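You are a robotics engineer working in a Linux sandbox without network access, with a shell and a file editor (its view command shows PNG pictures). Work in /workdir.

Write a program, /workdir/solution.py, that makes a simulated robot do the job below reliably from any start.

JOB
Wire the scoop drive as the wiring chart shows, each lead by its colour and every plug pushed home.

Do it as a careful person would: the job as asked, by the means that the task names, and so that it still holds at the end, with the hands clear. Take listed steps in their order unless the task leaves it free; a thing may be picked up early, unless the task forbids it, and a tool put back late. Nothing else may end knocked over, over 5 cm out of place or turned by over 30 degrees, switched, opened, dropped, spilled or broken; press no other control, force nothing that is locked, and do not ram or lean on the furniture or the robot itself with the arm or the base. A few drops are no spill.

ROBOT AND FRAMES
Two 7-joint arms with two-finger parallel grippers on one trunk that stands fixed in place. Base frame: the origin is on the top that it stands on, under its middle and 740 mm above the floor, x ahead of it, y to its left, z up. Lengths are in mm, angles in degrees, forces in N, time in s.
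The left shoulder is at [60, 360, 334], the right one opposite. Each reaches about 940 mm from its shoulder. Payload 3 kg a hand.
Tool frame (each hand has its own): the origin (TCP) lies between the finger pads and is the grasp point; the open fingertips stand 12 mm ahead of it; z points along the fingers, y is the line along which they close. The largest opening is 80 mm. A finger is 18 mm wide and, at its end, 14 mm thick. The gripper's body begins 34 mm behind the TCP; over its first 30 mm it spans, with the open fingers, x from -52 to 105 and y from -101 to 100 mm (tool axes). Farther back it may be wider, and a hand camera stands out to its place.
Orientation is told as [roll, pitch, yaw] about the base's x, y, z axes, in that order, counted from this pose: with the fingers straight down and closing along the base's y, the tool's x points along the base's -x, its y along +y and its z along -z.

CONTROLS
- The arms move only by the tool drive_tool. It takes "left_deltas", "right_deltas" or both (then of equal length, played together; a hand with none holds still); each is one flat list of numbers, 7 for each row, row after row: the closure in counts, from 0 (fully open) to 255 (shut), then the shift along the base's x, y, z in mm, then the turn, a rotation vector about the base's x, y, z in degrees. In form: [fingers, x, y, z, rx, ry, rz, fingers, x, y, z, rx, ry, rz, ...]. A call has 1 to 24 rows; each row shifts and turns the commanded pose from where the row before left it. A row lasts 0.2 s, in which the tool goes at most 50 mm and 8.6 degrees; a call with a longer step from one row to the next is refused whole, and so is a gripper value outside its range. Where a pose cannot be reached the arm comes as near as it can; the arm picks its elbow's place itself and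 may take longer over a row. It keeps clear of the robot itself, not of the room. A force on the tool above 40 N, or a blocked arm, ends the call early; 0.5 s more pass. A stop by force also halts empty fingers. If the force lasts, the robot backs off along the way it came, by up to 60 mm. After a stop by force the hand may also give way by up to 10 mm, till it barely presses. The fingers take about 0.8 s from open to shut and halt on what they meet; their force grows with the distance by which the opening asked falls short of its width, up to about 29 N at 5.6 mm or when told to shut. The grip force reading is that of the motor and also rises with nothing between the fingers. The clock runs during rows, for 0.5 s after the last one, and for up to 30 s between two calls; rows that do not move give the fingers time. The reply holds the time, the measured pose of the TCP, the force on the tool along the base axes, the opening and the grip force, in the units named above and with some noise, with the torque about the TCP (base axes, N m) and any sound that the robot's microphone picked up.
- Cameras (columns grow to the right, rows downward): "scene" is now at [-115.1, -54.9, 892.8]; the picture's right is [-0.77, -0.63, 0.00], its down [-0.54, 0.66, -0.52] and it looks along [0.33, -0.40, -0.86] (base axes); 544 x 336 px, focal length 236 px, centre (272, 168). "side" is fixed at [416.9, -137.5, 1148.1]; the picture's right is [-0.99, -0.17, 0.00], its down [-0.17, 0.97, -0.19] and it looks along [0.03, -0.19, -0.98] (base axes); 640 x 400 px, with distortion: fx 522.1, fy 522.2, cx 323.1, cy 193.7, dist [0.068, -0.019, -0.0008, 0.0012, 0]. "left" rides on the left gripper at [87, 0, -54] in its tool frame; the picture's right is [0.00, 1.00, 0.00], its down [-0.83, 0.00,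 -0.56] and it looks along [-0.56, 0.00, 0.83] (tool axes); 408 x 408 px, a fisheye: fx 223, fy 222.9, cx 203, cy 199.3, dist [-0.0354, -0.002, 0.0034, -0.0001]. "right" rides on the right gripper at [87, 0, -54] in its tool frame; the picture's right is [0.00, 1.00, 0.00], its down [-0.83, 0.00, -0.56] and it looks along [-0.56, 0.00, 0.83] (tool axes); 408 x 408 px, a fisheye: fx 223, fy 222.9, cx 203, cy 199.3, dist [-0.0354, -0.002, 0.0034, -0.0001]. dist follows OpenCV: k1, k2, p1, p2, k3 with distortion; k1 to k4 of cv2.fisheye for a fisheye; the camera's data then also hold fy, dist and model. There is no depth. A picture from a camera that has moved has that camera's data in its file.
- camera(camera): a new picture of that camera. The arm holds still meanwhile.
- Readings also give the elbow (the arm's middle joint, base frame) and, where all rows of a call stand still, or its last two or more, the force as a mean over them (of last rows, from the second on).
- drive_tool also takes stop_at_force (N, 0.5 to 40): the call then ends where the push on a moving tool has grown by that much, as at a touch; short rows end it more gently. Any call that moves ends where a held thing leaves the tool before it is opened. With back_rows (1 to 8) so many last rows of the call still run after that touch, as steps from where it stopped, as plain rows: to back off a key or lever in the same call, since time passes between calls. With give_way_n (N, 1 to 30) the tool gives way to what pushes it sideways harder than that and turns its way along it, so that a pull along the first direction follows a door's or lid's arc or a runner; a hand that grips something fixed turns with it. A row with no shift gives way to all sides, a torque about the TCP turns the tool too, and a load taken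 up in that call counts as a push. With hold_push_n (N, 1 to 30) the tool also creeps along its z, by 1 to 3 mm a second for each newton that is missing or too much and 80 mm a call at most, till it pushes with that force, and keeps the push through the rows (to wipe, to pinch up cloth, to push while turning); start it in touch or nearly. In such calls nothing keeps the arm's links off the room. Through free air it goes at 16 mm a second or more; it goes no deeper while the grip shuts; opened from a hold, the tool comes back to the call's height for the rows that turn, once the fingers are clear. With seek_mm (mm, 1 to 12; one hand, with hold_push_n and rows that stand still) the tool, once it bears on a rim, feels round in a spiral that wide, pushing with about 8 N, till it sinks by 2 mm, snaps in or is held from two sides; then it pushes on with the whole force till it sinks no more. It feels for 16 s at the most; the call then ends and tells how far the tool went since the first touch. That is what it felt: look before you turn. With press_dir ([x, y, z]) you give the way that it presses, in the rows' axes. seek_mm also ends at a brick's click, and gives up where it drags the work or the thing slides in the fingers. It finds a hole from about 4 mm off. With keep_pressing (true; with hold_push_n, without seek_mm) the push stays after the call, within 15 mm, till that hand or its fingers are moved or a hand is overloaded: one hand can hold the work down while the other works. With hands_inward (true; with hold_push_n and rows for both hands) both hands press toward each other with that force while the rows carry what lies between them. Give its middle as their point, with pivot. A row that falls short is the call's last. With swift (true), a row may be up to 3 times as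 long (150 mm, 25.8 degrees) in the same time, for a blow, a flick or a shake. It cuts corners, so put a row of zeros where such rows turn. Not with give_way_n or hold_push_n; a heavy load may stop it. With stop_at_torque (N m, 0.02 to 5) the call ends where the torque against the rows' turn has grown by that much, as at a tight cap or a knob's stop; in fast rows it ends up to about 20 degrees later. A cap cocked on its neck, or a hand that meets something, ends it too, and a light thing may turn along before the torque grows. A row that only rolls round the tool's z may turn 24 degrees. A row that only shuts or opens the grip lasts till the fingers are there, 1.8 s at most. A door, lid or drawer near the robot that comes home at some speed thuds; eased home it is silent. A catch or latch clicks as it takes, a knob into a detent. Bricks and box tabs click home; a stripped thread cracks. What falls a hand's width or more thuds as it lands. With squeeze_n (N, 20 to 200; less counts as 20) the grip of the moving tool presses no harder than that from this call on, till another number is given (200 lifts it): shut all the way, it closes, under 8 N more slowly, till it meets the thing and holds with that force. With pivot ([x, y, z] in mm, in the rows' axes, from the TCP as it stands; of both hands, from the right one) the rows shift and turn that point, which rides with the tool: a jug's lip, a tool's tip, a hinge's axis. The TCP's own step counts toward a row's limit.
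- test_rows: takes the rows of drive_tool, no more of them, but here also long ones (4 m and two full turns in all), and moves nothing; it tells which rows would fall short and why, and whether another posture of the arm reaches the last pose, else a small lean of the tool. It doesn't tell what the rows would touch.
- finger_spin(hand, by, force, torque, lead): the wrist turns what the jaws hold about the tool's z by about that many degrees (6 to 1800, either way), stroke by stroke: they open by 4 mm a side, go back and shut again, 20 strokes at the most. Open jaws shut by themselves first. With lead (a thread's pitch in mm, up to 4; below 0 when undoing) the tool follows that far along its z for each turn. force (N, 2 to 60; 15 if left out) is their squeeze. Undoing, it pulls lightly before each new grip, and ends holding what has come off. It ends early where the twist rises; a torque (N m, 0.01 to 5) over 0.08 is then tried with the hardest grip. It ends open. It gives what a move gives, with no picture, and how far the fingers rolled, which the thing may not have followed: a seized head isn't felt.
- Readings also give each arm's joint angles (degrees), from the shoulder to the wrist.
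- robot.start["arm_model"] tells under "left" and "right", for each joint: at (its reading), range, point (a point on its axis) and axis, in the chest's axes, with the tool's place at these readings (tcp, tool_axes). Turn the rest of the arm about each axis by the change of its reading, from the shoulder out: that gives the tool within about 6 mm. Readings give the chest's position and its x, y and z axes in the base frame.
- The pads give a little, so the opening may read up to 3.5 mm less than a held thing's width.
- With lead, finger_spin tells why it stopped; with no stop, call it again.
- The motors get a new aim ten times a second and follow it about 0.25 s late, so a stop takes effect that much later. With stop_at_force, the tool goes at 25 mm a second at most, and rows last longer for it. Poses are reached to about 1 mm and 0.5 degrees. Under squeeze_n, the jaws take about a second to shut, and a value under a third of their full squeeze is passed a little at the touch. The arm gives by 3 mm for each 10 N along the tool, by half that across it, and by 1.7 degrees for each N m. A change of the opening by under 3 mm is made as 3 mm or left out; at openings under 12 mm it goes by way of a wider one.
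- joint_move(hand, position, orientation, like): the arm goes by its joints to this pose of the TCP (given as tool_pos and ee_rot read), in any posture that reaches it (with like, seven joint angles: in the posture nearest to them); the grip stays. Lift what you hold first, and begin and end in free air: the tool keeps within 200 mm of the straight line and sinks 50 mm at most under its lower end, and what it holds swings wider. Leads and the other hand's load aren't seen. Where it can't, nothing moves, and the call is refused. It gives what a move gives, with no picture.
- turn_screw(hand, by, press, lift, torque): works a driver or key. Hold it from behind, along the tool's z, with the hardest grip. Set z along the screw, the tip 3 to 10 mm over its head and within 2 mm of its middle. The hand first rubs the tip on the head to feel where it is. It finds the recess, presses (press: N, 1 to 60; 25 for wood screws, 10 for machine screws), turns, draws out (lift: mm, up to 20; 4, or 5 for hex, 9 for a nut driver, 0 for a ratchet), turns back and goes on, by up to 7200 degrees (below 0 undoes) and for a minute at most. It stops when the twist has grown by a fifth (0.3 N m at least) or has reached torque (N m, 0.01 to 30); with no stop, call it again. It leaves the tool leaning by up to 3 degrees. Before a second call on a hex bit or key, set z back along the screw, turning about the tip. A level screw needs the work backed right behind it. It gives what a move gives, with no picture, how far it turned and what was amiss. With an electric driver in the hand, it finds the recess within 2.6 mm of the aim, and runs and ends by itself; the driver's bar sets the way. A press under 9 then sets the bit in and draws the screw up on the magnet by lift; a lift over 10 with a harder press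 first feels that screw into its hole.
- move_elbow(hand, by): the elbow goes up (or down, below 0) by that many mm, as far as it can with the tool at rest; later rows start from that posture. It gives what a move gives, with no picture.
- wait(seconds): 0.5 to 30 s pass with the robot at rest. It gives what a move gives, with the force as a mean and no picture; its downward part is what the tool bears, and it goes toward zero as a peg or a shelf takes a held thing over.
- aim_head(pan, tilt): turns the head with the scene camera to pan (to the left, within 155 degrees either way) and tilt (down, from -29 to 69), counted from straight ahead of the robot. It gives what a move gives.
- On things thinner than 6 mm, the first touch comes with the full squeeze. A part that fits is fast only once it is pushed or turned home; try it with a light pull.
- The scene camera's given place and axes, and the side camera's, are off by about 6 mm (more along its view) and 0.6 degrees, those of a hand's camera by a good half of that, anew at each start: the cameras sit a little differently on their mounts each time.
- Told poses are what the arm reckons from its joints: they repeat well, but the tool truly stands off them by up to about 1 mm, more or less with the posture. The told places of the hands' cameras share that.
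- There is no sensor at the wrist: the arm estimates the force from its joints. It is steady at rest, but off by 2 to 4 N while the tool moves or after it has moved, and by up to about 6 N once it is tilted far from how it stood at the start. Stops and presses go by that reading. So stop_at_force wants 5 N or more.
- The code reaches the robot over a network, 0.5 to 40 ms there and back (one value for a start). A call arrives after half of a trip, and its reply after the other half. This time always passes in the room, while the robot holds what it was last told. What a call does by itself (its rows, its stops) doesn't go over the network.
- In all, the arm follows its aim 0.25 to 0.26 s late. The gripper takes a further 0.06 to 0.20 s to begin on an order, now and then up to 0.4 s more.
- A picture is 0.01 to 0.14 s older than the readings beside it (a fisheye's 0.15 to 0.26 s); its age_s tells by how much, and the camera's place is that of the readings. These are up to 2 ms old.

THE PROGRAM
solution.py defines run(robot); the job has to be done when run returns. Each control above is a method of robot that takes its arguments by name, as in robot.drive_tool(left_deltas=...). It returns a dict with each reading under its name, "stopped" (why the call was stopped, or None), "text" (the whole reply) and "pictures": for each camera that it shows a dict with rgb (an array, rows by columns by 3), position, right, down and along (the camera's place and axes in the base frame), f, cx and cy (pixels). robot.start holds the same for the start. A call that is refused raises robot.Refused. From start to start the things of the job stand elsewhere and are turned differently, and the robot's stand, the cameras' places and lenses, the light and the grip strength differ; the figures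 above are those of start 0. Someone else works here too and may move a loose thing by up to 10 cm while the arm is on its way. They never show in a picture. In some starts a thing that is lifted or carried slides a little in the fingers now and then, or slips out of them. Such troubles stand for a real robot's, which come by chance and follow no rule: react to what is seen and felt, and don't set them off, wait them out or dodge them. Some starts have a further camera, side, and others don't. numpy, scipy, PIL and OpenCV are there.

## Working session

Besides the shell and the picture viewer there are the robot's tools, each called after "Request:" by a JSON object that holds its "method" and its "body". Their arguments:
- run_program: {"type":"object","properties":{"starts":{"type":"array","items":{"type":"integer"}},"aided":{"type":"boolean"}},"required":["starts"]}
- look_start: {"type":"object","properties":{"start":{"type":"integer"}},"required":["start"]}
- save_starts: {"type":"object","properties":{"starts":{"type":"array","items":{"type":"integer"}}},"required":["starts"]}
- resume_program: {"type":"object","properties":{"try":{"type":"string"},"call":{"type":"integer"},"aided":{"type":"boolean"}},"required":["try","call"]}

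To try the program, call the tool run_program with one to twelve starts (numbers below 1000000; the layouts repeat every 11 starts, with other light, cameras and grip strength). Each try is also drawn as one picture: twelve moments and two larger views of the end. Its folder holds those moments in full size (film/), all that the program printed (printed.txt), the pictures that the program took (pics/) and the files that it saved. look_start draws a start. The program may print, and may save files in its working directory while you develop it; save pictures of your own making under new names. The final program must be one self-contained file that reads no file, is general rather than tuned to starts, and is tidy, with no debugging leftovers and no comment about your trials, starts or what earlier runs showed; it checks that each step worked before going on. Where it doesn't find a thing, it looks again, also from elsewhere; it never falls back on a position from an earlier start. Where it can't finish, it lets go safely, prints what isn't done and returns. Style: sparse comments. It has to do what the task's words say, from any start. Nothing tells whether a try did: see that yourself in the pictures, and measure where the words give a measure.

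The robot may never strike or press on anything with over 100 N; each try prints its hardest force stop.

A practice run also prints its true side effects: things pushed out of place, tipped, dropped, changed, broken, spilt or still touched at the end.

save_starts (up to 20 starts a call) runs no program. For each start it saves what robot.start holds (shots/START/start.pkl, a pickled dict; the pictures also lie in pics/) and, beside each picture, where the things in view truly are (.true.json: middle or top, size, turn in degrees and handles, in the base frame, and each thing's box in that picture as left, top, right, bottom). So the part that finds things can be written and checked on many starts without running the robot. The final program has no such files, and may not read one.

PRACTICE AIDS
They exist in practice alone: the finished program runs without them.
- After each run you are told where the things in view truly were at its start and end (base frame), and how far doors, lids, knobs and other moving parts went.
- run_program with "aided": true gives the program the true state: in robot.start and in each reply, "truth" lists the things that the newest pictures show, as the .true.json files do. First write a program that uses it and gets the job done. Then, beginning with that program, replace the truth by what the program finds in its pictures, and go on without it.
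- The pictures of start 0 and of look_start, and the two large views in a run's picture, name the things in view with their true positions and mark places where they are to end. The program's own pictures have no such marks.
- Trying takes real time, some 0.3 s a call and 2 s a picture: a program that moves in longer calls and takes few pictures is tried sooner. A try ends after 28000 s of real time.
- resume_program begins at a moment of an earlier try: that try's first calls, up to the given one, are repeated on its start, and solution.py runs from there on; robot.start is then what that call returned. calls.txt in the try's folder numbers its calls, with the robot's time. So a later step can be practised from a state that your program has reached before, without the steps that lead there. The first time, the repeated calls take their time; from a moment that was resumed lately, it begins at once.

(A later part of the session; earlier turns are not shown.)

```bash
cd /workdir; cat src/f_job.py 2>/dev/null || cat f_job.py
```

```text
# ---------------------------------------------------------------- the job

SURVEY, TRAVEL, CARRY = 240.0, 110.0, 75.0
LEFT_HOME, LEFT_GATE = tool([450, 150, 480], 0), tool([300, -60, 420], -60)
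RIGHT_WAY_OUT = tool([450, -450, 330], 0), tool([210, -730, 380], -68), tool([-170, -688, 400], -125)
# The round neck behind the body can be held with the hand rolled, which lengthens the reach.
NECK_AXES = frame(0.0, 10.0, -18.0) @ TOOL_DOWN
NECK_GRIP = Pose(np.array([-24.0, 0.0, 0.0]) - 6.0 * NECK_AXES[:, 2], NECK_AXES)
PECKS = (0, 0), (1.5, 0), (-1.5, 0), (0, 1.8), (0, -1.8), (2, 1.8), (-2, 1.8), (2, -1.8), (-2, -1.8)
# A plug that rests in a socket's mouth sags, and a push tips the hand, by these angles.
SAG, WRIST_GIVE = 4.5, {"left": 2.5, "right": 1.5}
ARM_GIVE = 0.2  # mm per newton
MOST_MOVES, MOST_TRIES = 50, 3


class Setback(Exception):
    """A step did not work; the leads are looked at again."""


class Job:
    def __init__(self, robot):
        self.troubles = (Setback, robot.Refused)
        self.left, self.right = Arm(robot, "left"), Arm(robot, "right")
        self.arm = self.right
        self.row, self.planner, self.sockets = None, None, []
        self.in_hand, self.held_width, self.way_back = None, 0.0, None
        self.detours, self.setbacks = Counter(), []

    # ---- arms

    def go(self, *poses, **options):
        if not self.arm.move(*poses, **options):
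            raise Setback(self.arm.reply["stopped"] or "the arm fell short")

    def rise(self, z=TRAVEL):
        if self.arm.pose.pos[2] < z - 2.0:
            self.arm.move(self.arm.pose.at_height(z))

    def lower(self, pose, tolerance):
        """Go down gently. The force reading jumps when the elbow swings, so a stop is tried again."""
        for _ in range(3):
            height = self.arm.pose.pos[2]
            self.arm.move(pose, stop_at_force=12)
            if self.arm.is_at(pose, tolerance):
                return
            if height - self.arm.pose.pos[2] < 2.0:
                break
        self.arm.move(self.arm.pose.shifted(10.0 * UP))
        raise Setback("something is in the fingers' way")

    def view_from(self, pose, **options):
        self.rise()
        self.arm.move(pose, rest=2, **options)
        return self.arm.look()

    def calibrate_camera(self, pose):
        self.rise()
        self.arm.move(pose)
        views = []
        for opening in (80.0, 23.0):
            self.arm.move(rest=6, opening=opening)
            views.append(self.arm.look())
        return calibrate(views)

    def use(self, hand):
        """Only one arm works at a time; the other waits out of its way."""
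        if hand == self.arm.name:
            return
        if hand == "left":
            self.rise(SURVEY)
            self.right.move(RIGHT_WAY_OUT[0])
            for pose in RIGHT_WAY_OUT[1:]:
                self.right.jump(pose) or self.right.move(pose)
            self.arm = self.left
            self.left.move(LEFT_GATE, tool(self.row.point(300, 110, SURVEY), -90, -10))
            self.left.straighten()
            if not self.left.mount.any():
                self.calibrate_camera(tool(self.row.point(330, 120, 70), -90, -10))
        else:
            self.rise()
            self.left.move(tool(self.row.point(300, 60, 350), -60), LEFT_GATE, LEFT_HOME)
            self.left.straighten()
            self.arm = self.right
            for pose in RIGHT_WAY_OUT[1::-1]:
                self.right.jump(pose) or self.right.move(pose)

    # ---- looking

    def study(self):
        """Find the row of modules and its sockets, and read the chart."""
        self.left.move(self.left.pose.at_height(440), LEFT_HOME)
        for shift in (0.0, 30.0, -25.0):
            high = [self.view_from(tool([x + shift, -330, SURVEY], 90, -10, roll), opening=80.0)
                    for x, roll in ((780, 5), (550, 0), (380, 20))]
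            row = find_row(high)
            low = [self.view_from(tool(row.point(x + shift, 70, 100), 90, 25, roll))
                   for x, roll in ((380, 20), (460, 0), (620, 0), (780, 0))]
            chart = read_chart(self.view_from(tool(row.point(500 + shift, 120, 270 - shift), 90, 38)), row)
            self.right.mount[:] = 0.0
            pad_misfit = self.calibrate_camera(tool(row.point(600 + shift, 170, 70), 90, -10))
            places = find_sockets(high + low, row, pad_misfit)
            LOG("STUDY", row, chart, places if places is None else places[:, [0, 2]].T, self.right.mount)
            if chart and places is not None:
                break
        else:
            raise Setback("the sockets or the wiring chart could not be made out")
        row.depth = table_depth(high, row)
        LOG("DEPTH", row.depth)
        self.row = row
        for colour, terminals in sorted(chart.items(), key=lambda item: item[1]):
            west, east = (Socket(colour, places[k], places[k] - BEND_GAP * row.inward) for k in terminals)
            west.twin, east.twin = east, west
            self.sockets += [west, east]

    def survey(self, effort):
        """Map the table; with more effort from lower down, then with the left hand too."""
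        views = []
        if effort >= 2:
            self.use("left")
            views += [self.view_from(tool(self.row.point(x, 100, 220), -90, -10), opening=0.0) for x in (330, 230)]
        self.use("right")
        stations = ((740, SURVEY, 5), (430, SURVEY, 10)) if effort == 0 else \
            ((820, 170, -12), (680, 170, 0), (540, 170, 0), (400, 170, 20))
        for x, z, roll in stations:
            views.append(self.view_from(tool(self.row.point(x, 170, z), 90, -10, roll), opening=0.0))
            if z == SURVEY:
                self.arm.straighten()
        self.planner = Planner(Plan(views, self.row), self.sockets)

    def popped(self):
        return "pop" in self.left.heard | self.right.heard

    def inspect(self):
        """Look at every socket; gives those whose plug is in but may not be home, and how far it stands out."""
        row, popped = self.row, self.popped()
        self.left.heard.clear()
        self.right.heard.clear()
        self.use("right")
        views = [self.view_from(tool(row.point(x, 60, TRAVEL), 90, 5, roll), opening=80.0)
                 for x, roll in ((380, 20), (460, 0), (620, 0), (780, 0))]
        shorts = {}
        for socket in self.sockets:
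            near = sorted(views, key=lambda v: (not v.shows(socket.pos), span(v.place - socket.pos)))[:2]
            home = Pose(socket.pos - BODY_HALF * row.inward, frame(row.yaw))
            plug = fit_plug(near, socket.colour, home, IN_SOCKET, (1.5, 1.0, 0.4))
            empty = any(sight_socket(view, row, *socket.pos[::2]) is not None for view in near)
            LOG("  seen", socket.colour, "%.1f %.2f" % (row.gap(plug.pos) - BODY_HALF, plug.score), empty)
            if plug.score > (0.2 if socket.filled else 0.3):
                shorts[socket] = row.gap(plug.pos) - BODY_HALF
            elif socket.filled and (empty or popped):
                socket.filled, socket.twin.doubtful = False, True
        usual = np.median([0.0, *shorts.values()])
        for socket, short in shorts.items():
            socket.doubtful |= not socket.filled or (short - usual > 4.5 and not socket.mendings)
        if popped and not any(s.doubtful for s in self.sockets):
            for socket in sorted(shorts, key=shorts.get)[-2:]:
                socket.doubtful = True
        for socket in self.sockets:
            socket.doubtful &= socket.filled or socket in shorts
        LOG("INSPECT", popped, [(s.colour[:3], int(s.filled), round(shorts.get(s, -99) - usual)) for s in self.sockets])
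        return {s: max(shorts.get(s, usual) - usual, 0.0) for s in self.sockets if s.doubtful and s.mendings < 3}

    # ---- handling

    def look_closely(self, plug, hold, back):
        """Find the plug, or its cable that far behind it, again from just above."""
        self.go((plug.pose @ hold).at_height(TRAVEL), opening=PLUG_SIZES[plug.colour][0] + 18.0, rest=2)
        if self.arm is self.left:
            self.left.straighten()
        view = self.arm.look()
        if back:
            seen = fit_cable(view, plug.colour, plug.pose.shifted(-back * heading(plug.yaw)))
            seen.pose = seen.pose.shifted(back * heading(seen.yaw))
        else:
            seen = fit_plug([view], plug.colour, plug.pose, steps=(1.5, 1.5, 0.6, 0.25))
        LOG("CLOSE", seen.pos - plug.pos, "%.0f %.2f lit %.1f" % (wrap(seen.yaw - plug.yaw), seen.score, self.planner.litter(plug.colour, plug.pos)), TRUTH(view, seen))
        if seen.score < 0.33:
            raise Setback("the plug is not where it was")
        return seen

    def pick(self, plug, grip):
        self.use(grip.hand)
        self.rise()
        colour, width = plug.colour, PLUG_SIZES[plug.colour][0]
        if grip.back:
            hold, opening, closed = grip.tool(colour, UNDER_CABLES), 20.0, (3.0, 4.0)
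        else:
            bare = grip is not LEFT and self.planner.litter(colour, plug.pos) < 1.5
            hold = grip.tool(colour, OVER_TABLE if bare else OVER_CABLES)
            opening, closed = width + 8.0, (width - 1.0, 1.5)
        plug = self.look_closely(plug, hold, grip.back)
        self.go((plug.pose @ hold).shifted(22.0 * UP), opening=opening)
        self.lower(plug.pose @ hold, 3.0)
        self.close_on(*closed)
        self.in_hand, self.way_back = hold.inverse(), (colour, plug.pos, plug.yaw)

    def level(self, colour):
        """A stiff cable can lift a plug's tail; a press on the table turns it level in the fingers."""
        self.arm.drive(self.arm.still(7), hold_push_n=21.0, press_dir=(-UP).tolist())
        hold = self.in_hand.inverse()
        self.in_hand = hold.at_height(self.arm.pose.pos[2] - PLUG_SIZES[colour][1] / 2).inverse()
        LOG("level", "%.1f" % (hold.pos[2] - self.in_hand.inverse().pos[2]))

    def lift(self, plug):
        outward = -self.row.inward * self.planner.is_at_rim(plug)
        LOG("RIM" if outward.any() else "free")
        steps = (8.0, 0.0), (10.0, 22.0), (30.0, 32.0)
        self.arm.move(*(self.arm.pose.shifted(up * UP + out * outward) for up, out in steps), step=15.0)

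    def close_on(self, width, tolerance):
        self.arm.move(rest=5, opening=0.0)
        if abs(self.arm.opening - width) > tolerance:
            self.in_hand = None
            raise Setback("the fingers did not close on the plug")
        self.held_width = self.arm.opening

    def holding(self, pose):
        """The tool's pose that brings the held plug to this one."""
        return pose @ self.in_hand.inverse()

    def carry(self, *poses, step=25.0, **options):
        arrived = self.arm.move(*poses, step=step, **options)
        if self.arm.opening < self.held_width - 4.5:
            self.in_hand = None
            raise Setback("the plug slipped out")
        if not arrived:
            raise Setback(self.arm.reply["stopped"] or "the arm fell short")

    def release(self):
        """Open just enough for a plug, but wide for a cable, which clings to the fingers."""
        opening = self.arm.opening
        self.arm.move(rest=3 if opening > 5.0 else 6, opening=min(opening + 9.0, 80.0) if opening > 5.0 else 50.0)
        self.in_hand = None

    def aside(self, pose):
        """The pose moved along the row, towards its middle."""
        return pose.shifted(np.clip(450.0 - pose.pos[0], -130.0, 130.0) * heading(self.row.yaw - 90))

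    def lay_down(self, colour, spot, yaw):
        rest = self.holding(lying(colour, spot, yaw))
        path = [self.arm.pose.at_height(max(CARRY, self.arm.pose.pos[2])), rest.at_height(CARRY)]
        if self.arm is self.left and not self.arm.reaches(*path):
            path.insert(1, self.aside(path[0]))
        self.carry(*path, rest.shifted(16.0 * UP))
        self.arm.move(rest.shifted(1.5 * UP), stop_at_force=10)
        self.release()
        self.rise()

    def relocate(self, move):
        self.pick(move.plug, move.grip)
        self.lift(move.plug)
        self.lay_down(move.plug.colour, move.spot, move.yaw)

    def rake(self, move):
        """Push the plug over the table with the fingertips."""
        self.use("right")
        row, x = self.row, move.plug.pos[0]
        start, end = rake_stroke(row, move.plug, row.gap(move.spot))
        roll = np.interp(x, (330.0, 420.0, 820.0, 900.0), (14.0, 0.0, 0.0, -18.0))
        opening = 10.0 if abs(roll) < 5.0 else 0.0
        tips = box((-9, 9), (-14 - opening / 2, 14 + opening / 2), [12])

        def fingers_at(gap):
            pose = tool(row.point(x, gap), 90, np.interp(gap, (44.0, 88.0), (26.0, 10.0)), roll)
            return pose.at_height(2.0 - pose.place(tips)[:, 2].min())

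        self.rise()
        self.go(fingers_at(start).at_height(TRAVEL), fingers_at(start).shifted(25.0 * UP), opening=opening)
        self.lower(fingers_at(start), 6.0)
        gaps = np.linspace(start, end, 2 + int(abs(end - start) / 9.0))[1:]
        self.go(*map(fingers_at, gaps), stop_at_force=25)
        self.arm.move(fingers_at(end + 6.0 * np.sign(start - end)).shifted(20.0 * UP))
        self.arm.move(rest=2, opening=30.0)

    # ---- plugging in

    def seat(self, socket, short=0.0, roll=0.0, pitch=0.0):
        """The tool's pose with the held plug that far short of home."""
        axes = frame(self.row.yaw, pitch, roll)
        return self.holding(Pose(socket.pos - (BODY_HALF + short) * axes[:, 0], axes))

    def short_of_home(self):
        return self.row.gap((self.arm.pose @ self.in_hand).pos) - BODY_HALF

    def way_along(self, socket, choices):
        """The path along the faces and then down for the first (short, roll, pitch) in reach, and its angles."""
        for short, *angles in choices:
            near = self.seat(socket, short, *angles)
            path = self.aside(near).at_height(TRAVEL), near.at_height(TRAVEL), near.shifted(20.0 * UP), near
            if self.arm.reaches(*path):
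                return path, angles
        raise Setback("the socket is out of reach")

    def approach(self, socket):
        """Bring the nose before the socket; gives the plug's roll and pitch there."""
        nose, angles = PLUG_SIZES[socket.colour][2], (0.0, WRIST_GIVE[socket.grip.hand])
        path = self.seat(socket, 80.0).at_height(CARRY), self.seat(socket, nose + 16.0, *angles)
        if socket.grip is LEFT and not self.arm.reaches(*path):
            path, angles = self.way_along(socket, [(nose + 14, *angles), (nose + 7, *angles), (nose + 6, 12, 1),
                                                   (nose + 5, 20, 0), (nose + 4, 20, 0), (nose + 4, 26, 0)])
        self.carry(*path[:-1])
        self.carry(path[-1], step=12.0, rest=1)
        LOG("ANGLES" if angles[0] else "angles", angles)
        return angles

    def push(self, force, **options):
        """Push the held plug straight at the socket; tells whether it snapped in."""
        reply = self.arm.drive(self.arm.still(10), hold_push_n=force, press_dir=self.row.inward.tolist(), **options)
        LOG("PUSH", force, options.get("seek_mm"), "%.1f" % self.short_of_home(), notes(reply)[:110])
        if not options and not reply["stopped"]:
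            self.arm.move(self.arm.pose.shifted(-ARM_GIVE * force * self.row.inward))
        return "snap" in sounds(reply)

    def back_out(self, socket, room=4.0):
        way = self.short_of_home() - PLUG_SIZES[socket.colour][2] - room
        clear = self.arm.pose.shifted(way * self.row.inward)
        for _ in range(2):
            if self.arm.move(clear, step=6.0):
                break
        self.carry(clear, step=6.0)

    def regrip(self, socket, roll):
        """Let go of a plug that sticks askew in the socket's mouth, take it again as it sags, and level it."""
        short = max(self.short_of_home() + 1.0, 5.0)
        self.arm.move(rest=4, opening=self.arm.opening + 5.0)
        self.in_hand = socket.hold.inverse()
        self.arm.move(self.seat(socket, short, roll, SAG))
        self.close_on(PLUG_SIZES[socket.colour][0], 3.0)
        self.arm.move(self.seat(socket, short + 0.5, roll), rest=2)

    def square_up(self, roll, pitch):
        """A hand that the search has turned aside wedges the plug just short of home."""
        held = self.arm.pose @ self.in_hand
        if abs(wrap(bearing(held.axes[:, 0]) - self.row.yaw)) > 1.2:
            self.arm.move(self.holding(Pose(held.pos, frame(self.row.yaw, pitch, roll))))
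            self.push(24.0)

    def feel_in(self, socket, roll, pitch):
        nose = PLUG_SIZES[socket.colour][2]
        for search in (4, 8):
            self.carry(self.seat(socket, nose + 3.0, roll, pitch), step=12.0)
            if self.push(26.0, seek_mm=search):
                return self.square_up(roll, pitch)
            if self.arm.reply["stopped"] and self.short_of_home() < nose - 3.5:
                self.regrip(socket, roll)
                if self.push(30.0):
                    return
            self.back_out(socket)
        raise Setback("the plug did not click home")

    def peck_in(self, socket, aim):
        """Try straight thrusts round the aim: a plug that is held by its neck turns if it is dragged."""
        nose = PLUG_SIZES[socket.colour][2]
        for across, up in PECKS:
            offset = aim - socket.pos + across * heading(self.row.yaw - 90) + up * UP
            self.carry(self.seat(socket, nose + 4.0).shifted(offset), step=8.0, rest=1)
            self.arm.move(self.seat(socket, nose - 6.0).shifted(offset), step=2.0, stop_at_force=7)
            LOG("PECK", self.arm.pose.pos - self.seat(socket).pos)
            if self.short_of_home() < nose - 1.0 and self.push(24.0):
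                return
            self.back_out(socket)
        raise Setback("the plug did not click home")

    def take_by_neck(self, socket):
        """For a socket at the end of the reach: rest the plug in its twin, grip anew and bring it over."""
        arm, row, rest, nose = self.arm, self.row, socket.twin, PLUG_SIZES[socket.colour][2]
        if rest.filled:
            raise Setback("the socket is out of reach")
        self.approach(rest)
        self.carry(self.seat(rest, nose + 3.0), step=12.0)
        self.push(8.0, seek_mm=4)
        resting = Pose((arm.pose @ self.in_hand).pos, frame(row.yaw))
        if self.short_of_home() > nose - 5.0:
            raise Setback("the plug did not go in")
        arm.move(rest=4, opening=arm.opening + 13.0)
        self.in_hand = None
        self.go(arm.pose.shifted(-21.0 * row.inward), resting @ NECK_GRIP, step=10.0)
        self.close_on(6.5, 2.5)
        self.in_hand = NECK_GRIP.inverse()
        self.back_out(rest, room=26.0)
        aim = socket.pos + resting.pos + row.gap(resting.pos) * row.inward - rest.pos
        first = sight_socket(arm.look(), row, *rest.pos[::2], bare=0.0)
        self.carry(self.seat(rest, 70.0).at_height(CARRY), self.seat(socket, 70.0).at_height(CARRY),
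                   self.seat(socket, nose + 26.0), rest=2)
        second = sight_socket(arm.look(), row, *socket.pos[::2], bare=0.0)
        if first is not None and second is not None:
            aim += (second - socket.pos) - (first - rest.pos)
        LOG("NECK", resting.pos, first, second, aim)
        return aim

    def leave_seated(self, socket):
        socket.filled, socket.doubtful = True, False
        self.release()
        self.arm.move(self.arm.pose.shifted(30.0 * UP - 10.0 * self.row.inward))

    def is_in_reach(self, socket):
        """Whether the held plug can be brought home, if need be after a change of the arm's posture."""
        path = self.seat(socket, 80.0).at_height(CARRY), self.seat(socket, -3.0)
        if self.arm.reaches(*path):
            return True
        self.carry(self.seat(socket.twin, 90.0).at_height(TRAVEL))
        self.arm.straighten()
        return self.arm.reaches(*path)

    def insert(self, move):
        socket, colour = move.socket, move.socket.colour
        self.pick(move.plug, move.grip)
        self.level(colour)
        self.lift(move.plug)
        self.carry(self.arm.pose.at_height(CARRY), self.holding(lying(colour, move.spot, move.yaw)).at_height(CARRY))
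        self.way_back = (colour, *self.planner.resting_place(socket, move.other))
        if socket.grip is LEFT or self.is_in_reach(socket):
            self.feel_in(socket, *self.approach(socket))
        else:
            self.peck_in(socket, self.take_by_neck(socket))
        self.leave_seated(socket)

    def reseat(self, socket, short):
        """Take hold of a plug that stands in its socket and push it home, drawing it first if need be."""
        colour, width = socket.colour, PLUG_SIZES[socket.colour][0]
        hold = NECK_GRIP if socket.is_far else socket.hold
        self.use(socket.grip.hand)
        self.rise()
        self.in_hand = hold.inverse()
        try:
            path, angles = self.way_along(socket, [(short, roll, 0) for roll in (0, 12, 20, 26)])
        finally:
            self.in_hand = None
        self.go(*path[:-1], opening=width + 14.0)
        self.lower(path[-1], 3.0)
        self.close_on(*((6.5, 2.5) if socket.is_far else (width, 4.0)))
        self.in_hand = hold.inverse()
        self.way_back = (colour, *self.planner.resting_place(socket))
        if not self.push(28.0) and not (socket.filled and socket.is_far):
            socket.filled = False
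            self.back_out(socket)
            self.peck_in(socket, socket.pos) if socket.is_far else self.feel_in(socket, *angles)
        self.leave_seated(socket)

    # ---- the whole

    def let_go(self):
        """After a setback: lay down what is still held and get clear."""
        try:
            if self.in_hand is not None:
                if self.row.gap(self.arm.pose.pos) < 35.0 and self.arm.pose.pos[2] < CARRY - 5.0:
                    self.arm.move(self.arm.pose.shifted(-15.0 * self.row.inward), step=6.0)
                self.rise()
                self.lay_down(*self.way_back)
        except self.troubles:
            LOG("SETBACK in let_go", self.arm.reply["stopped"])
            if self.in_hand is not None:
                self.arm.move(self.arm.pose.at_height(25.0), stop_at_force=10)
        if self.arm.pose.pos[2] < TRAVEL - 2.0 or self.in_hand is not None:
            self.release()
        self.rise()

    def worth_trying(self, moves):
        for move in moves:
            tries = sum(move.is_like(failed) for failed in self.setbacks)
            move.value += 10.0 * self.detours[move.plug.colour] * (move.kind == "insert") - 40.0 * tries
            if tries < MOST_TRIES:
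                yield move

    def choose(self):
        """Shut no plug in; free what is stuck; finish a lead that is begun; make room; else take the next."""
        planner, options = self.planner, []
        for order, colour in enumerate(planner.ends):
            moves = list(self.worth_trying(planner.moves(colour))) or list(self.worth_trying(planner.towings(colour)))
            LOG("  ", colour, [(m.kind[:3], m.plug.pos[0].round().item(), round(m.value)) for m in moves])
            for place, move in enumerate(sorted(moves, key=lambda move: -move.value)):
                urgent = planner.is_urgent(move) and self.detours[colour] < 4
                if place == 0 or urgent or planner.makes_room(move) or planner.frees(move):
                    rank = (self.detours[colour] // 6 + (move.value < POOR_VALUE), planner.buried(move), not urgent,
                            not move.socket.twin.filled, not planner.makes_room(move), order, place)
                    options.append((rank, move))
        return min(options)[1] if options else None

    def attempt(self, action, *arguments):
        """Gives what went wrong, or None."""
        try:
            action(*arguments)
        except self.troubles as why:
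            LOG("SETBACK", why, self.arm.pose.pos, self.arm.opening, self.arm.joints.round())
            self.let_go()
            return str(why)
        return None

    def mend(self):
        """Check the sockets and push home what stands out, till nothing more is found."""
        while doubtful := self.inspect():
            for socket, short in doubtful.items():
                LOG("RESEAT", socket.colour, socket.pos[0].round(), short)
                socket.mendings += 1
                self.attempt(self.reseat, socket, short)
                self.arm.heard.clear()

    def wire(self):
        effort = 0
        for _ in range(MOST_MOVES):
            if effort or self.popped() or all(s.filled for s in self.sockets):
                self.mend()
                if all(s.filled for s in self.sockets):
                    return
            self.survey(effort)
            move = self.choose()
            if move is None:
                effort += 1
                if effort > 2:
                    return
                continue
            effort, colour = 0, move.plug.colour
            LOG("MOVE", move.kind, colour, "(%.0f,%.0f,%.0f)" % (move.plug.pos[0], self.row.gap(move.plug.pos), move.plug.yaw), move.grip and move.grip.hand + "R" * move.grip.reverse + "F" * (move.grip.lean > 20) + "C" * (move.grip.back > 0), "s%.0f via (%.0f,%.0f,%.0f) v%.0f" % (move.socket.pos[0], move.spot[0], self.row.gap(move.spot), move.yaw, move.value), move.other and "-> (%.0f,%.0f,%.0f)" % (move.other.pos[0], self.row.gap(move.other.pos), move.other.yaw))
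            trouble = self.attempt(getattr(self, move.kind), move)
            self.detours[colour] = 0 if not trouble and move.kind == "insert" else self.detours[colour] + 1
            if trouble:
                self.setbacks += [move] * (MOST_TRIES if "blocked" in trouble else 1)
        self.mend()

    def work(self):
        self.study()
        self.wire()
        self.use("right")
        self.rise(SURVEY)


def run(robot):
    job = Job(robot)
    trouble = job.attempt(job.work)
    missing = [s.colour for s in job.sockets if s.doubtful or not s.filled]
    LOG("END", missing, notes(job.arm.reply))
    if trouble:
        print("Not done:", trouble)
    if missing:
        print("Not done: plugs that are not home:", ", ".join(missing))
```

```bash
cd /workdir; ls runs/043_start156 | head -30; cat pp.py; head -c 3500 runs/043_start156/printed.txt
```

```text
calls.txt
data.pkl
film
film.png
log.txt
pics
printed.txt
solution.py
# plan pictures of a run: python pp.py run first last [step]
from dev import *
import sys,re
r=sys.argv[1];V,m=loadnew(r)
log=open(r+'/log.txt').read().split('\n')
y=float(re.search(r'Row\(y=(?:np.float64\()?(-[\d.]+)',' '.join(log))[1])
sets=[];looks=[]
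for l in log:
    if l.startswith('look'): looks.append(int(l.split()[1]))
    if l.startswith('MOVE'): sets.append((looks[-2:],l[5:60]))
ims=[]
for k in map(int,sys.argv[2:]):
    S=[V[i] for i in sets[k][0]]
    for v in S: v.mount=v.m0
    row=Row(y,90.,298.)
    xs,g=(np.arange(60,790,1.) if __import__("os").environ.get("W") else np.arange(230,960,1.)),np.arange(-10,310,1.)
    pts=row.point(xs[None],g[:,None],5.)
    a=[sample(bgr(v),v.project(pts)) for v in S]
    im=np.where((xs>585)[None,:,None],a[0],a[1]).copy()
    cv2.putText(im,'%d %s'%(k,sets[k][1]),(3,312),0,.45,(0,0,255),1)
    ims.append(im)
if len(ims)%2: ims.append(0*im)
cv2.imwrite('v/pp.png',np.vstack([np.hstack(ims[i:i+2]) for i in range(0,len(ims),2)]))
Not done: plugs that are not home: red, red, green, green, blue
```

```bash
cd /workdir; ls; cat src/e_plan.py 2>/dev/null || cat e_plan.py
```

```text
__pycache__
build.sh
cache
cam0.py
cb.py
cmp.py
collect.py
cr.py
dev.py
e41.py
e42.py
e43.py
e44.py
e45.py
ed.py
el.py
el2.py
el3.py
el4.py
el5.py
el6.py
fc.py
final.py
fl.py
fl2.py
hv.py
kin0.py
lay.py
lay2.py
lg.sh
lib0.py
lp.py
lp2.py
lp3.py
lp4.py
m180.py
mont.py
ob.py
old
pics
pp.py
ps.py
rp.py
rs.py
runs
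shots
solution.py
src
start0
sv.py
t.py
t2.py
td.py
tidy.sh
tl.py
tn.py
tr.py
tv.py
v
vs.py
x1.py
x10.py
x11.py
x11base.py
x2.py
x3.py
x4.py
x5.py
x6.py
x7.py
x8.py
x9.py


# ---------------------------------------------------------------- choosing moves

# From the middle of one plug to that of the other, and the slack that bows a lead before it pushes.
LEADS = {"red": (314.0, 15.0), "orange": (314.0, 15.0), "black": (366.0, 60.0),
         "green": (373.0, 60.0), "blue": (457.0, 100.0)}
# A lead that is plugged in at one end swings about a point before the socket, less what its bend takes.
BEND_GAP, BEND_LENGTH, LIFT_LENGTH = 120.0, 87.0, 15.0
# Outline of the gripper's body: ahead of the fingers (away from the camera) and to their left.
HAND_OUTLINE = np.vstack([box((-28, 28), (-101, 101), [0]), box((-105, 52), (-45, 45), [0])])
WRIST_LENGTH, WRIST_NEAREST, WRIST_FARTHEST = 210.0, 285.0, 785.0
OVER_CABLES, OVER_TABLE, UNDER_CABLES = 4.5, 2.0, 0.5
WEST_END, EAST_END, RAKE_WEST, RAKE_EAST = 300.0, 880.0, 270.0, 905.0
POOR_VALUE = -80.0
# Nearer to the modules than this, the gripper's body finds no room to take a plug.
SHADE = 95.0


@dataclass(frozen=True)
class Grip:
    """A plug held by its sides or farther back by its cable, the camera over tail or nose."""
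    hand: str
    lean: float
    reverse: bool = False
    back: float = 0.0
    reach: float = WRIST_FARTHEST

    def tool(self, colour, clearance=OVER_CABLES):
        """The tool's pose in the plug's frame, the fingertips that far above its underside."""
        sin, cos = np.sin(np.radians(self.lean)), np.cos(np.radians(self.lean))
        height = clearance + 12.0 * cos + 9.0 * abs(sin) - PLUG_SIZES[colour][1] / 2
        return Pose(np.array([-1.0 - self.back - 12.0 * sin, 0.0, height]),
                    frame(0.0, self.lean) @ turn("z", 180.0 * self.reverse) @ TOOL_DOWN)


RIGHT, LEFT = Grip("right", 12.0), Grip("left", 8.0, True)
GRIP_COSTS = {RIGHT: 0.0, Grip("right", -16.0, True): 2.0, Grip("right", 22.0): 8.0, LEFT: 25.0,
              Grip("right", 12.0, back=55.0): 30.0, Grip("right", -12.0, True, 55.0): 32.0}
# At full stretch the left forearm sinks to the height of the chart.
TOW_GRIPS = [Grip(hand, lean, back=55.0, reach=reach)
             for hand, reach in (("right", WRIST_FARTHEST), ("left", 745.0)) for lean in (10.0, -10.0)]


@dataclass(eq=False)
class Socket:
    colour: str
    pos: np.ndarray
    bend: np.ndarray
    twin: "Socket" = None
    filled: bool = False
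    doubtful: bool = False
    mendings: int = 0

    @property
    def grip(self):
        """The right arm's own base keeps it from the nearest sockets."""
        return LEFT if span(self.bend - SHOULDERS["right"]) < 240.0 else RIGHT

    @property
    def hold(self):
        """The grip on a plug that stands in this socket: as deep as the modules' tops allow."""
        return self.grip.tool(self.colour, OVER_CABLES if self.grip is LEFT else OVER_TABLE)

    @property
    def is_far(self):
        return span((self.pos + 2.0 * self.bend) / 3.0 - SHOULDERS["right"]) > WRIST_FARTHEST + 20.0

    @property
    def overshoot(self):
        """How far out of the right arm's ground the other plug would lie if this end went in first."""
        x = self.pos[0] + np.sign(self.twin.pos[0] - self.pos[0]) * (LEADS[self.colour][0] - BEND_LENGTH)
        return max(WEST_END - x, x - EAST_END, 0.0)

    @property
    def is_due(self):
        return self.twin.filled or self.overshoot <= self.twin.overshoot

    def unwound(self, yaw):
        """The plug's bearing, counted so that turning it to 90 leaves no loop in the lead."""
        return wrap(yaw, -20.0 if self.pos[0] > self.twin.pos[0] else 200.0)


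def trail(plug, path):
    """Where a plug ends up while its lead's other end goes along a path of (place, length used up).

    Also gives how far the lead was pushed or left slack, which makes the outcome unsure."""
    length, bow = LEADS[plug.colour]
    pos, yaw, pushed = plug.pos, plug.yaw, 0.0
    first_slack = max(length - path[0][1] - span(pos - path[0][0]), 0.0)
    for (start, used), (end, used_then) in zip(path, path[1:]):
        for share in np.linspace(0.1, 1.0, 10):
            away = pos - (start + share * (end - start))
            slack = length - used - share * (used_then - used) - span(away)
            pull, push = (-slack).clip(0), (slack - max(bow, first_slack)).clip(0)
            pos = pos + (push - pull)[..., None] * heading(bearing(away))
            yaw = yaw + wrap(bearing(away) - yaw) * (1 - np.exp(-pull / 40.0))
            pushed = pushed + push
    return pos, yaw, pushed + 0.5 * (slack - push - 30.0).clip(0)


def rake_stroke(row, plug, goal):
    """From and to which gap the fingers go to push the plug to the gap that is its goal."""
    gap = row.gap(plug.pos)
    way = np.sign(goal - gap)
    extent = abs(plug.pose.axes[:, :2].T @ row.inward) @ [20.0, PLUG_SIZES[plug.colour][0] / 2]
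    return max(gap - way * (extent + 18.0), 17.0), goal - way * (extent + 6.0)


@dataclass
class Move:
    value: float
    kind: str
    plug: Plug
    socket: Socket
    spot: np.ndarray
    yaw: float = 0.0
    grip: Grip = None
    other: Plug = None

    def is_like(self, move):
        return self.socket is move.socket and self.grip is move.grip and span(self.plug.pos - move.plug.pos) < 15.0


class Planner:
    """Weighs what can be done with a lead by how easily its plugs can be taken afterwards."""

    def __init__(self, plan, sockets):
        self.plan, self.row, self.sockets = plan, plan.row, sockets
        xs, gaps = np.meshgrid(np.arange(WEST_END, EAST_END, 12.0), np.arange(120.0, self.row.depth - 55.0, 12.0))
        self.spots = self.row.point(xs.ravel(), gaps.ravel())
        unfinished = dict.fromkeys(s.colour for s in sockets if not s.filled)
        self.ends = {colour: self.find_ends(colour) for colour in unfinished}
        self.finished = [colour for colour in COLOURS if colour not in unfinished]
        self.plugs = [plug for ends in self.ends.values() for plug, _ in ends]
        for plug in self.plugs:
            plan.add_nose(plug)
        self.shaded = [p for p in self.plugs if RAKE_WEST < p.pos[0] < RAKE_EAST and self.row.gap(p.pos) < SHADE]
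        self.pinned = [(plug, colour) for plug in self.plugs for colour in self.ends
                       if colour != plug.colour and plan.lies_over(colour, plug)]

    def margins(self, grip, pos, yaw):
        """How clear the hand is of the modules there, and how far within its reach (mm)."""
        ahead, left, sin = heading(yaw), heading(yaw + 90.0), np.sin(np.radians(grip.lean))
        pos = pos - grip.back * ahead
        corners = np.array([pos + ((-x if grip.reverse else x) - 34.0 * sin) * ahead + y * left
                            for x, y, _ in HAND_OUTLINE])
        stretch = span(pos - WRIST_LENGTH * sin * ahead - SHOULDERS[grip.hand])
        twist = abs(yaw - self.middle_yaw(grip, pos))
        reach = np.min([stretch - WRIST_NEAREST, grip.reach - stretch, 2.0 * (YAW_RANGE - 6.0 - twist),
                        span(corners - SHOULDERS["right"]).min(0) - 120.0], 0)
        return self.row.gap(corners).min(0) - 5.0, reach

    def fits(self, grip, pos, yaw):
        return np.min(self.margins(grip, pos, yaw), 0) > 0

    def middle_yaw(self, grip, pos):
        """The plug's bearing at which the wrist is in the middle of its range."""
        return bearing(pos - SHOULDERS[grip.hand]) + YAW_LEAD[grip.hand] + 180.0 * grip.reverse

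    def litter(self, colour, pos):
        return 100.0 * self.plan.read(self.plan.litter[colour], pos)

    def in_lane(self, colour, pos):
        """Whether a plug there is in the way of one that has to be raked out of the shade."""
        lanes = [abs(pos[..., 0] - p.pos[0]) < 42.0 for p in self.shaded if p.colour != colour]
        return np.any(lanes, 0) & (self.row.gap(pos) < 175.0)

    def spoil(self, colour, pos):
        return self.litter(colour, pos) + 25.0 * self.in_lane(colour, pos) - self.safety(pos)

    def draped(self, colour, start, end):
        """How many plugs of other leads would come to lie under this one if it ran from start to end."""
        count, run = 0.0, (end - start)[:, :2]
        for plug in self.plugs:
            offset = (plug.pose.place([-15.0, 0.0, 0.0]) - start)[..., :2]
            share = ((offset * run).sum(1) / (span(run) ** 2 + 1.0)).clip(0, 1)
            count += ramp(span(offset - share[:, None] * run), 50.0, 20.0) * (plug.colour != colour)
        return count

    def safety(self, pos):
        """Falls below zero towards the table's edge."""
        room = self.row.depth - self.row.gap(pos)
        return 0.2 * (room - 100.0).clip(None, 0) + (room - 40.0).clip(None, 0)

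    def blocks(self, colour, footprint):
        return self.plan.read(self.plan.obstacles[colour], footprint).max() > 0.8

    def prospect(self, socket, pos, yaw):
        """How well a plug for this socket would lie there, 30 at best; the right hand can pass it on."""
        ease = -np.inf
        for grip in {socket.grip, RIGHT}:
            clear, reach = self.margins(grip, pos, socket.unwound(yaw))
            ease = np.maximum(ease, np.minimum(clear.clip(-15.0, 30.0), reach) - 30.0 * (grip is not socket.grip))
        return ease - self.spoil(socket.colour, pos)

    def tethered_yaw(self, socket, pos):
        """The bearing that a plug takes there while its lead's other end is in this socket."""
        outward = self.row.yaw - 180.0
        return outward + 1.5 * wrap(bearing(pos - socket.pos + 30.0 * self.row.inward) - outward)

    def tethered_spots(self, socket):
        """The worth of each spot, and the bearing there, for a plug whose lead is in the twin socket."""
        yaws = self.tethered_yaw(socket.twin, self.spots)
        strain = span(self.spots - socket.twin.bend) - LEADS[socket.colour][0] + BEND_LENGTH
        value = self.prospect(socket, self.spots, yaws) - (-strain - 25.0).clip(0)
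        return np.where(strain < 8.0, value, -np.inf), yaws

    def find_ends(self, colour):
        """The lead's plugs that lie in view, each with the socket on its own side."""
        free = [s for s in self.sockets if s.colour == colour and not s.filled]
        plugs = sorted(self.plan.plugs(colour, len(free)), key=lambda p: p.pos[0])
        if len(plugs) == 1 and len(free) == 2 and abs(plugs[0].yaw) < 90.0:
            free = free[1:]
        return list(zip(plugs, free))

    def insertion(self, plug, socket, other):
        """Plug this end in, by way of the spot that tows the other end to the best place."""
        yaw = socket.unwound(plug.yaw)
        if not socket.is_due or not self.fits(socket.grip, plug.pos, yaw):
            return None
        crossed = max(self.litter(plug.colour, plug.pos) - 3.0, 0.0)
        if socket.twin.filled:
            return Move(30.0 - crossed, "insert", plug, socket, plug.pos, yaw, socket.grip)
        spots = np.vstack([plug.pos, self.spots])
        yaws = np.clip(socket.unwound(bearing(spots - other.pos)), min(yaw, 90.0), max(yaw, 90.0))
        stops = [socket.twin, socket] if socket.is_far else [socket]
        pos, _, unsure = trail(other, [(plug.pos, LIFT_LENGTH), (spots, LIFT_LENGTH),
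                                       *((stop.bend, BEND_LENGTH) for stop in stops)])
        turned = self.tethered_yaw(socket, pos)
        value = self.prospect(socket.twin, pos, turned) - 0.4 * unsure - crossed
        value -= 0.02 * (span(spots - plug.pos) + span(spots - stops[0].bend) - span(plug.pos - stops[0].bend))
        value[1:][self.margins(socket.grip, spots, yaws)[1][1:] < 15.0] = -np.inf
        best = np.argmax(value)
        return Move(value[best], "insert", plug, socket, spots[best], yaws[best], socket.grip,
                    Plug(plug.colour, lying(plug.colour, pos[best], turned[best])))

    def relocation(self, plug, socket, other, grip, needless):
        """Lay this plug where it, or the one that it tows, is easier to take."""
        spots, yaw = self.spots, wrap(plug.yaw, self.middle_yaw(grip, plug.pos))
        if not self.fits(grip, plug.pos, yaw):
            return None
        if socket.twin.filled:
            (value, yaws), pos = self.tethered_spots(socket), socket.twin.bend
            value -= needless
        else:
            pos, turned, unsure = trail(other, [(plug.pos, 0.0), (spots, 0.0)])
            yaws = bearing(spots - pos)
            towed = self.prospect(socket.twin, pos, turned) - self.spoil(plug.colour, spots)
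            laid = self.prospect(socket, spots, yaws) + self.safety(pos) - 10.0 - needless
            value = np.maximum(towed if socket.twin.is_due else -np.inf, laid if socket.is_due else -np.inf)
            value -= 0.5 * unsure
        yaws = wrap(yaws, yaw)
        value[~self.fits(grip, spots, yaws) | (span(spots - plug.pos) < 25.0)] = -np.inf
        value -= 0.02 * span(spots - plug.pos)
        value -= (40.0 if self.pins(plug.colour) else 8.0) * self.draped(plug.colour, pos, spots)
        best = np.argmax(value)
        return Move(value[best] - 20.0 - GRIP_COSTS[grip], "relocate", plug, socket, spots[best], yaws[best], grip)

    def resting_place(self, socket, other=None):
        """Spot and bearing for a plug that would not go in, such that its lead stays on the table."""
        colour = socket.colour
        if socket.twin.filled:
            value, yaws = self.tethered_spots(socket)
        else:
            if other is None:
                yaw = bearing(socket.twin.pos - socket.pos)
                other = Plug(colour, lying(colour, socket.bend + (LEADS[colour][0] - BEND_LENGTH) * heading(yaw), yaw))
            pos, _, unsure = trail(other, [(socket.bend, BEND_LENGTH), (self.spots, 0.0)])
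            yaws = bearing(self.spots - pos)
            value = self.prospect(socket, self.spots, yaws) + 2.0 * self.safety(pos) - 0.2 * unsure
        yaws = socket.unwound(yaws)
        best = np.argmax(np.where(self.fits(socket.grip, self.spots, yaws), value, -np.inf))
        return self.spots[best], yaws[best]

    def is_hemmed(self, plug, grip):
        """Whether another plug lies where the fingers would come down, or they would enter a finished loop."""
        if not grip.back and any(self.plan.crosses(colour, plug) for colour in self.finished):
            return True
        beside = (6.0 if grip.back else PLUG_SIZES[plug.colour][0] / 2) + np.arange(3.0, 22.0, 3.0)
        footprint = box(np.arange(-10.0, 9.0, 3.0) - grip.back, [*beside, *-beside], [0])
        return self.blocks(plug.colour, plug.pose.place(footprint))

    def picks(self, plug, socket, other, grips=GRIP_COSTS):
        """The best of each kind of move that begins by taking this plug."""
        colour, moves = plug.colour, [self.insertion(plug, socket, other)]
        ready = self.fits(socket.grip, plug.pos, socket.unwound(plug.yaw)) and not self.is_hemmed(plug, socket.grip)
        needless = 45.0 * (ready and not self.in_lane(colour, plug.pos))
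        for grip in grips:
            yaw = self.plan.cable(plug, grip.back)[1] if grip.back else plug.yaw
            moves.append(self.relocation(Plug(colour, lying(colour, plug.pos, yaw)), socket, other, grip, needless))
        moves = [move for move in moves if move and move.value > -np.inf]
        for move in moves:
            held = move.plug.pose.place([-move.grip.back, 0.0, 0.0])
            move.value -= (1.5 if move.grip.back else 0.5) * self.litter(colour, held)
            move.value -= 100.0 * self.is_hemmed(move.plug, move.grip) + 40.0 * any(p is plug for p, _ in self.pinned)
        return moves

    def in_loop(self, x, gap):
        """Whether that spot is within the loop of a lead that is plugged in at both ends."""
        return gap < 160.0 and any(s.filled and s.twin.filled and s.pos[0] - 25.0 < x < s.twin.pos[0] + 25.0
                                   and s.pos[0] < s.twin.pos[0] for s in self.sockets)

    def is_at_rim(self, plug):
        """Whether the plug lies at the outer rim of a finished loop, so that its nose may be under it."""
        x, gap = plug.pos[0], self.row.gap(plug.pos)
        beyond = self.row.point(x + np.arange(-15.0, 16.0, 3.0)[:, None], gap + np.arange(15.0, 55.0, 3.0))
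        inside = any(self.plan.read(self.plan.tint[colour], beyond).max() > 0.5 for colour in self.finished)
        return self.in_loop(x, gap) and not inside

    def rakings(self, plug, socket, other):
        """Push the plug square to the row, out of the modules' shade or the other leads' way."""
        gap, x = self.row.gap(plug.pos), plug.pos[0]
        beside = min((abs(s.pos[0] - x) for s in self.sockets if s.filled), default=np.inf)
        if not RAKE_WEST < x < RAKE_EAST or not 22.0 < gap < self.row.depth or (gap < 70.0 and beside < 45.0):
            return []
        moves = []
        for goal in np.arange(120.0, self.row.depth - 70.0, 12.0):
            spot, start = self.row.point(x, goal), rake_stroke(self.row, plug, goal)[0]
            outward = np.sign(goal - gap)
            if abs(goal - gap) < 20.0 or (goal > 135.0 and outward > 0 and self.in_loop(x, start)):
                continue
            raked = Plug(plug.colour, lying(plug.colour, spot, plug.yaw))
            then = self.picks(raked, socket, other, list(GRIP_COSTS)[:2])
            landing = self.row.point(x + np.arange(-18.0, 19.0, 3.0)[:, None], start + np.arange(-9.0, 10.0, 3.0))
            lane = self.row.point(x + np.arange(-24.0, 25.0, 6.0)[:, None], np.arange(gap, goal, 4.0 * outward))
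            cost = 15.0 + 0.15 * abs(goal - gap) + 0.4 * self.litter(plug.colour, lane[4]).max()
            cost += (20.0 if gap < SHADE else 100.0) * self.blocks(plug.colour, lane)
            cost += 100.0 * (self.blocks(plug.colour, landing) or self.in_loop(x, start))
            if then:
                moves.append(Move(max(move.value for move in then) - cost, "rake", plug, socket, spot))
        return sorted(moves, key=lambda move: -move.value)[:1]

    def towings(self, colour):
        """For a lead with no plug to be had: drag it into the open by its cable."""
        points, bearings = self.plan.strands(colour)
        free = [s for s in self.sockets if s.colour == colour and not s.filled]
        twin, moves = free[0].twin, []
        anchor = twin.pos if twin.filled else self.spots.mean(0)
        for grip, flip in product(TOW_GRIPS, (0.0, 180.0) if len(points) else ()):
            lost = max([plug.pos for plug, _ in self.ends[colour]] or points, key=lambda p: span(p - anchor))
            yaws = wrap(bearings + flip, self.middle_yaw(grip, points))
            ahead = grip.back * heading(yaws)
            cost = np.where(self.fits(grip, points + ahead, yaws), 1.5 * self.litter(colour, points), np.inf)
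            k = np.argmin(cost + 0.1 * span(points - lost))
            used = LEADS[colour][0] - span(points[k] - lost) - (15.0 if self.ends[colour] else 60.0)
            pos, turned, _ = trail(Plug(colour, lying(colour, lost, bearing(lost - points[k]))),
                                   [(points[k], used), (self.spots, used)])
            value = np.max([self.prospect(s, pos, turned) for s in free], 0) - 0.02 * span(self.spots - points[k])
            taut = twin.filled & (span(self.spots - twin.bend) > span(points[k] - twin.bend))
            close = span(self.spots - points[k]) < 40.0
            value[taut | close | ~self.fits(grip, self.spots + ahead[k], yaws[k])] = -np.inf
            best = np.argmax(value)
            haste = 0.0 if points[k, 0] < RAKE_WEST else POOR_VALUE - 30.0
            stand_in = Plug(colour, lying(colour, points[k] + ahead[k], yaws[k]))
            moves.append(Move(value[best] - cost[k] + haste, "relocate", stand_in, free[0],
                              self.spots[best] + ahead[k], yaws[k], grip))
        return [move for move in moves if move.value > -np.inf]

    def pins(self, colour):
        """Whether this lead lies on a plug whose turn comes before its own."""
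        turns = sorted(self.ends, key=lambda name: not any(s.filled for s in self.sockets if s.colour == name))
        return any(over == colour and turns.index(plug.colour) < turns.index(colour) for plug, over in self.pinned)

    def is_urgent(self, move):
        return move.kind == "relocate" and (move.grip in TOW_GRIPS or self.pins(move.plug.colour))

    def buried(self, move):
        """How many plugs by the modules would be shut in by the lead that this move plugs in."""
        west, east = sorted((move.socket.pos[0], move.socket.twin.pos[0]))
        return sum(west - 45.0 < p.pos[0] < east + 45.0 for p in self.shaded
                   if move.kind == "insert" and p.colour != move.plug.colour)

    def makes_room(self, move):
        before, after = self.in_lane(move.plug.colour, np.array([move.plug.pos, move.spot]))
        return move.kind == "relocate" and move.value > -25.0 and before and not after

    def frees(self, move):
        return move.kind == "rake" and any(plug is move.plug for plug in self.shaded)

    def moves(self, colour):
        ends = self.ends[colour]
        moves = []
        for plug, socket in ends:
            unseen = lying(colour, plug.pose.place([-LEADS[colour][0], 0.0, 0.0]), plug.yaw + 180.0)
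            other = next((p for p, _ in ends if p is not plug), Plug(colour, unseen))
            moves += self.picks(plug, socket, other) + self.rakings(plug, socket, other)
        return moves
```

```bash
cd /workdir; W=1 python pp.py runs/043_start156 0 1 2 3 4 5
```

```text
(no output)
```

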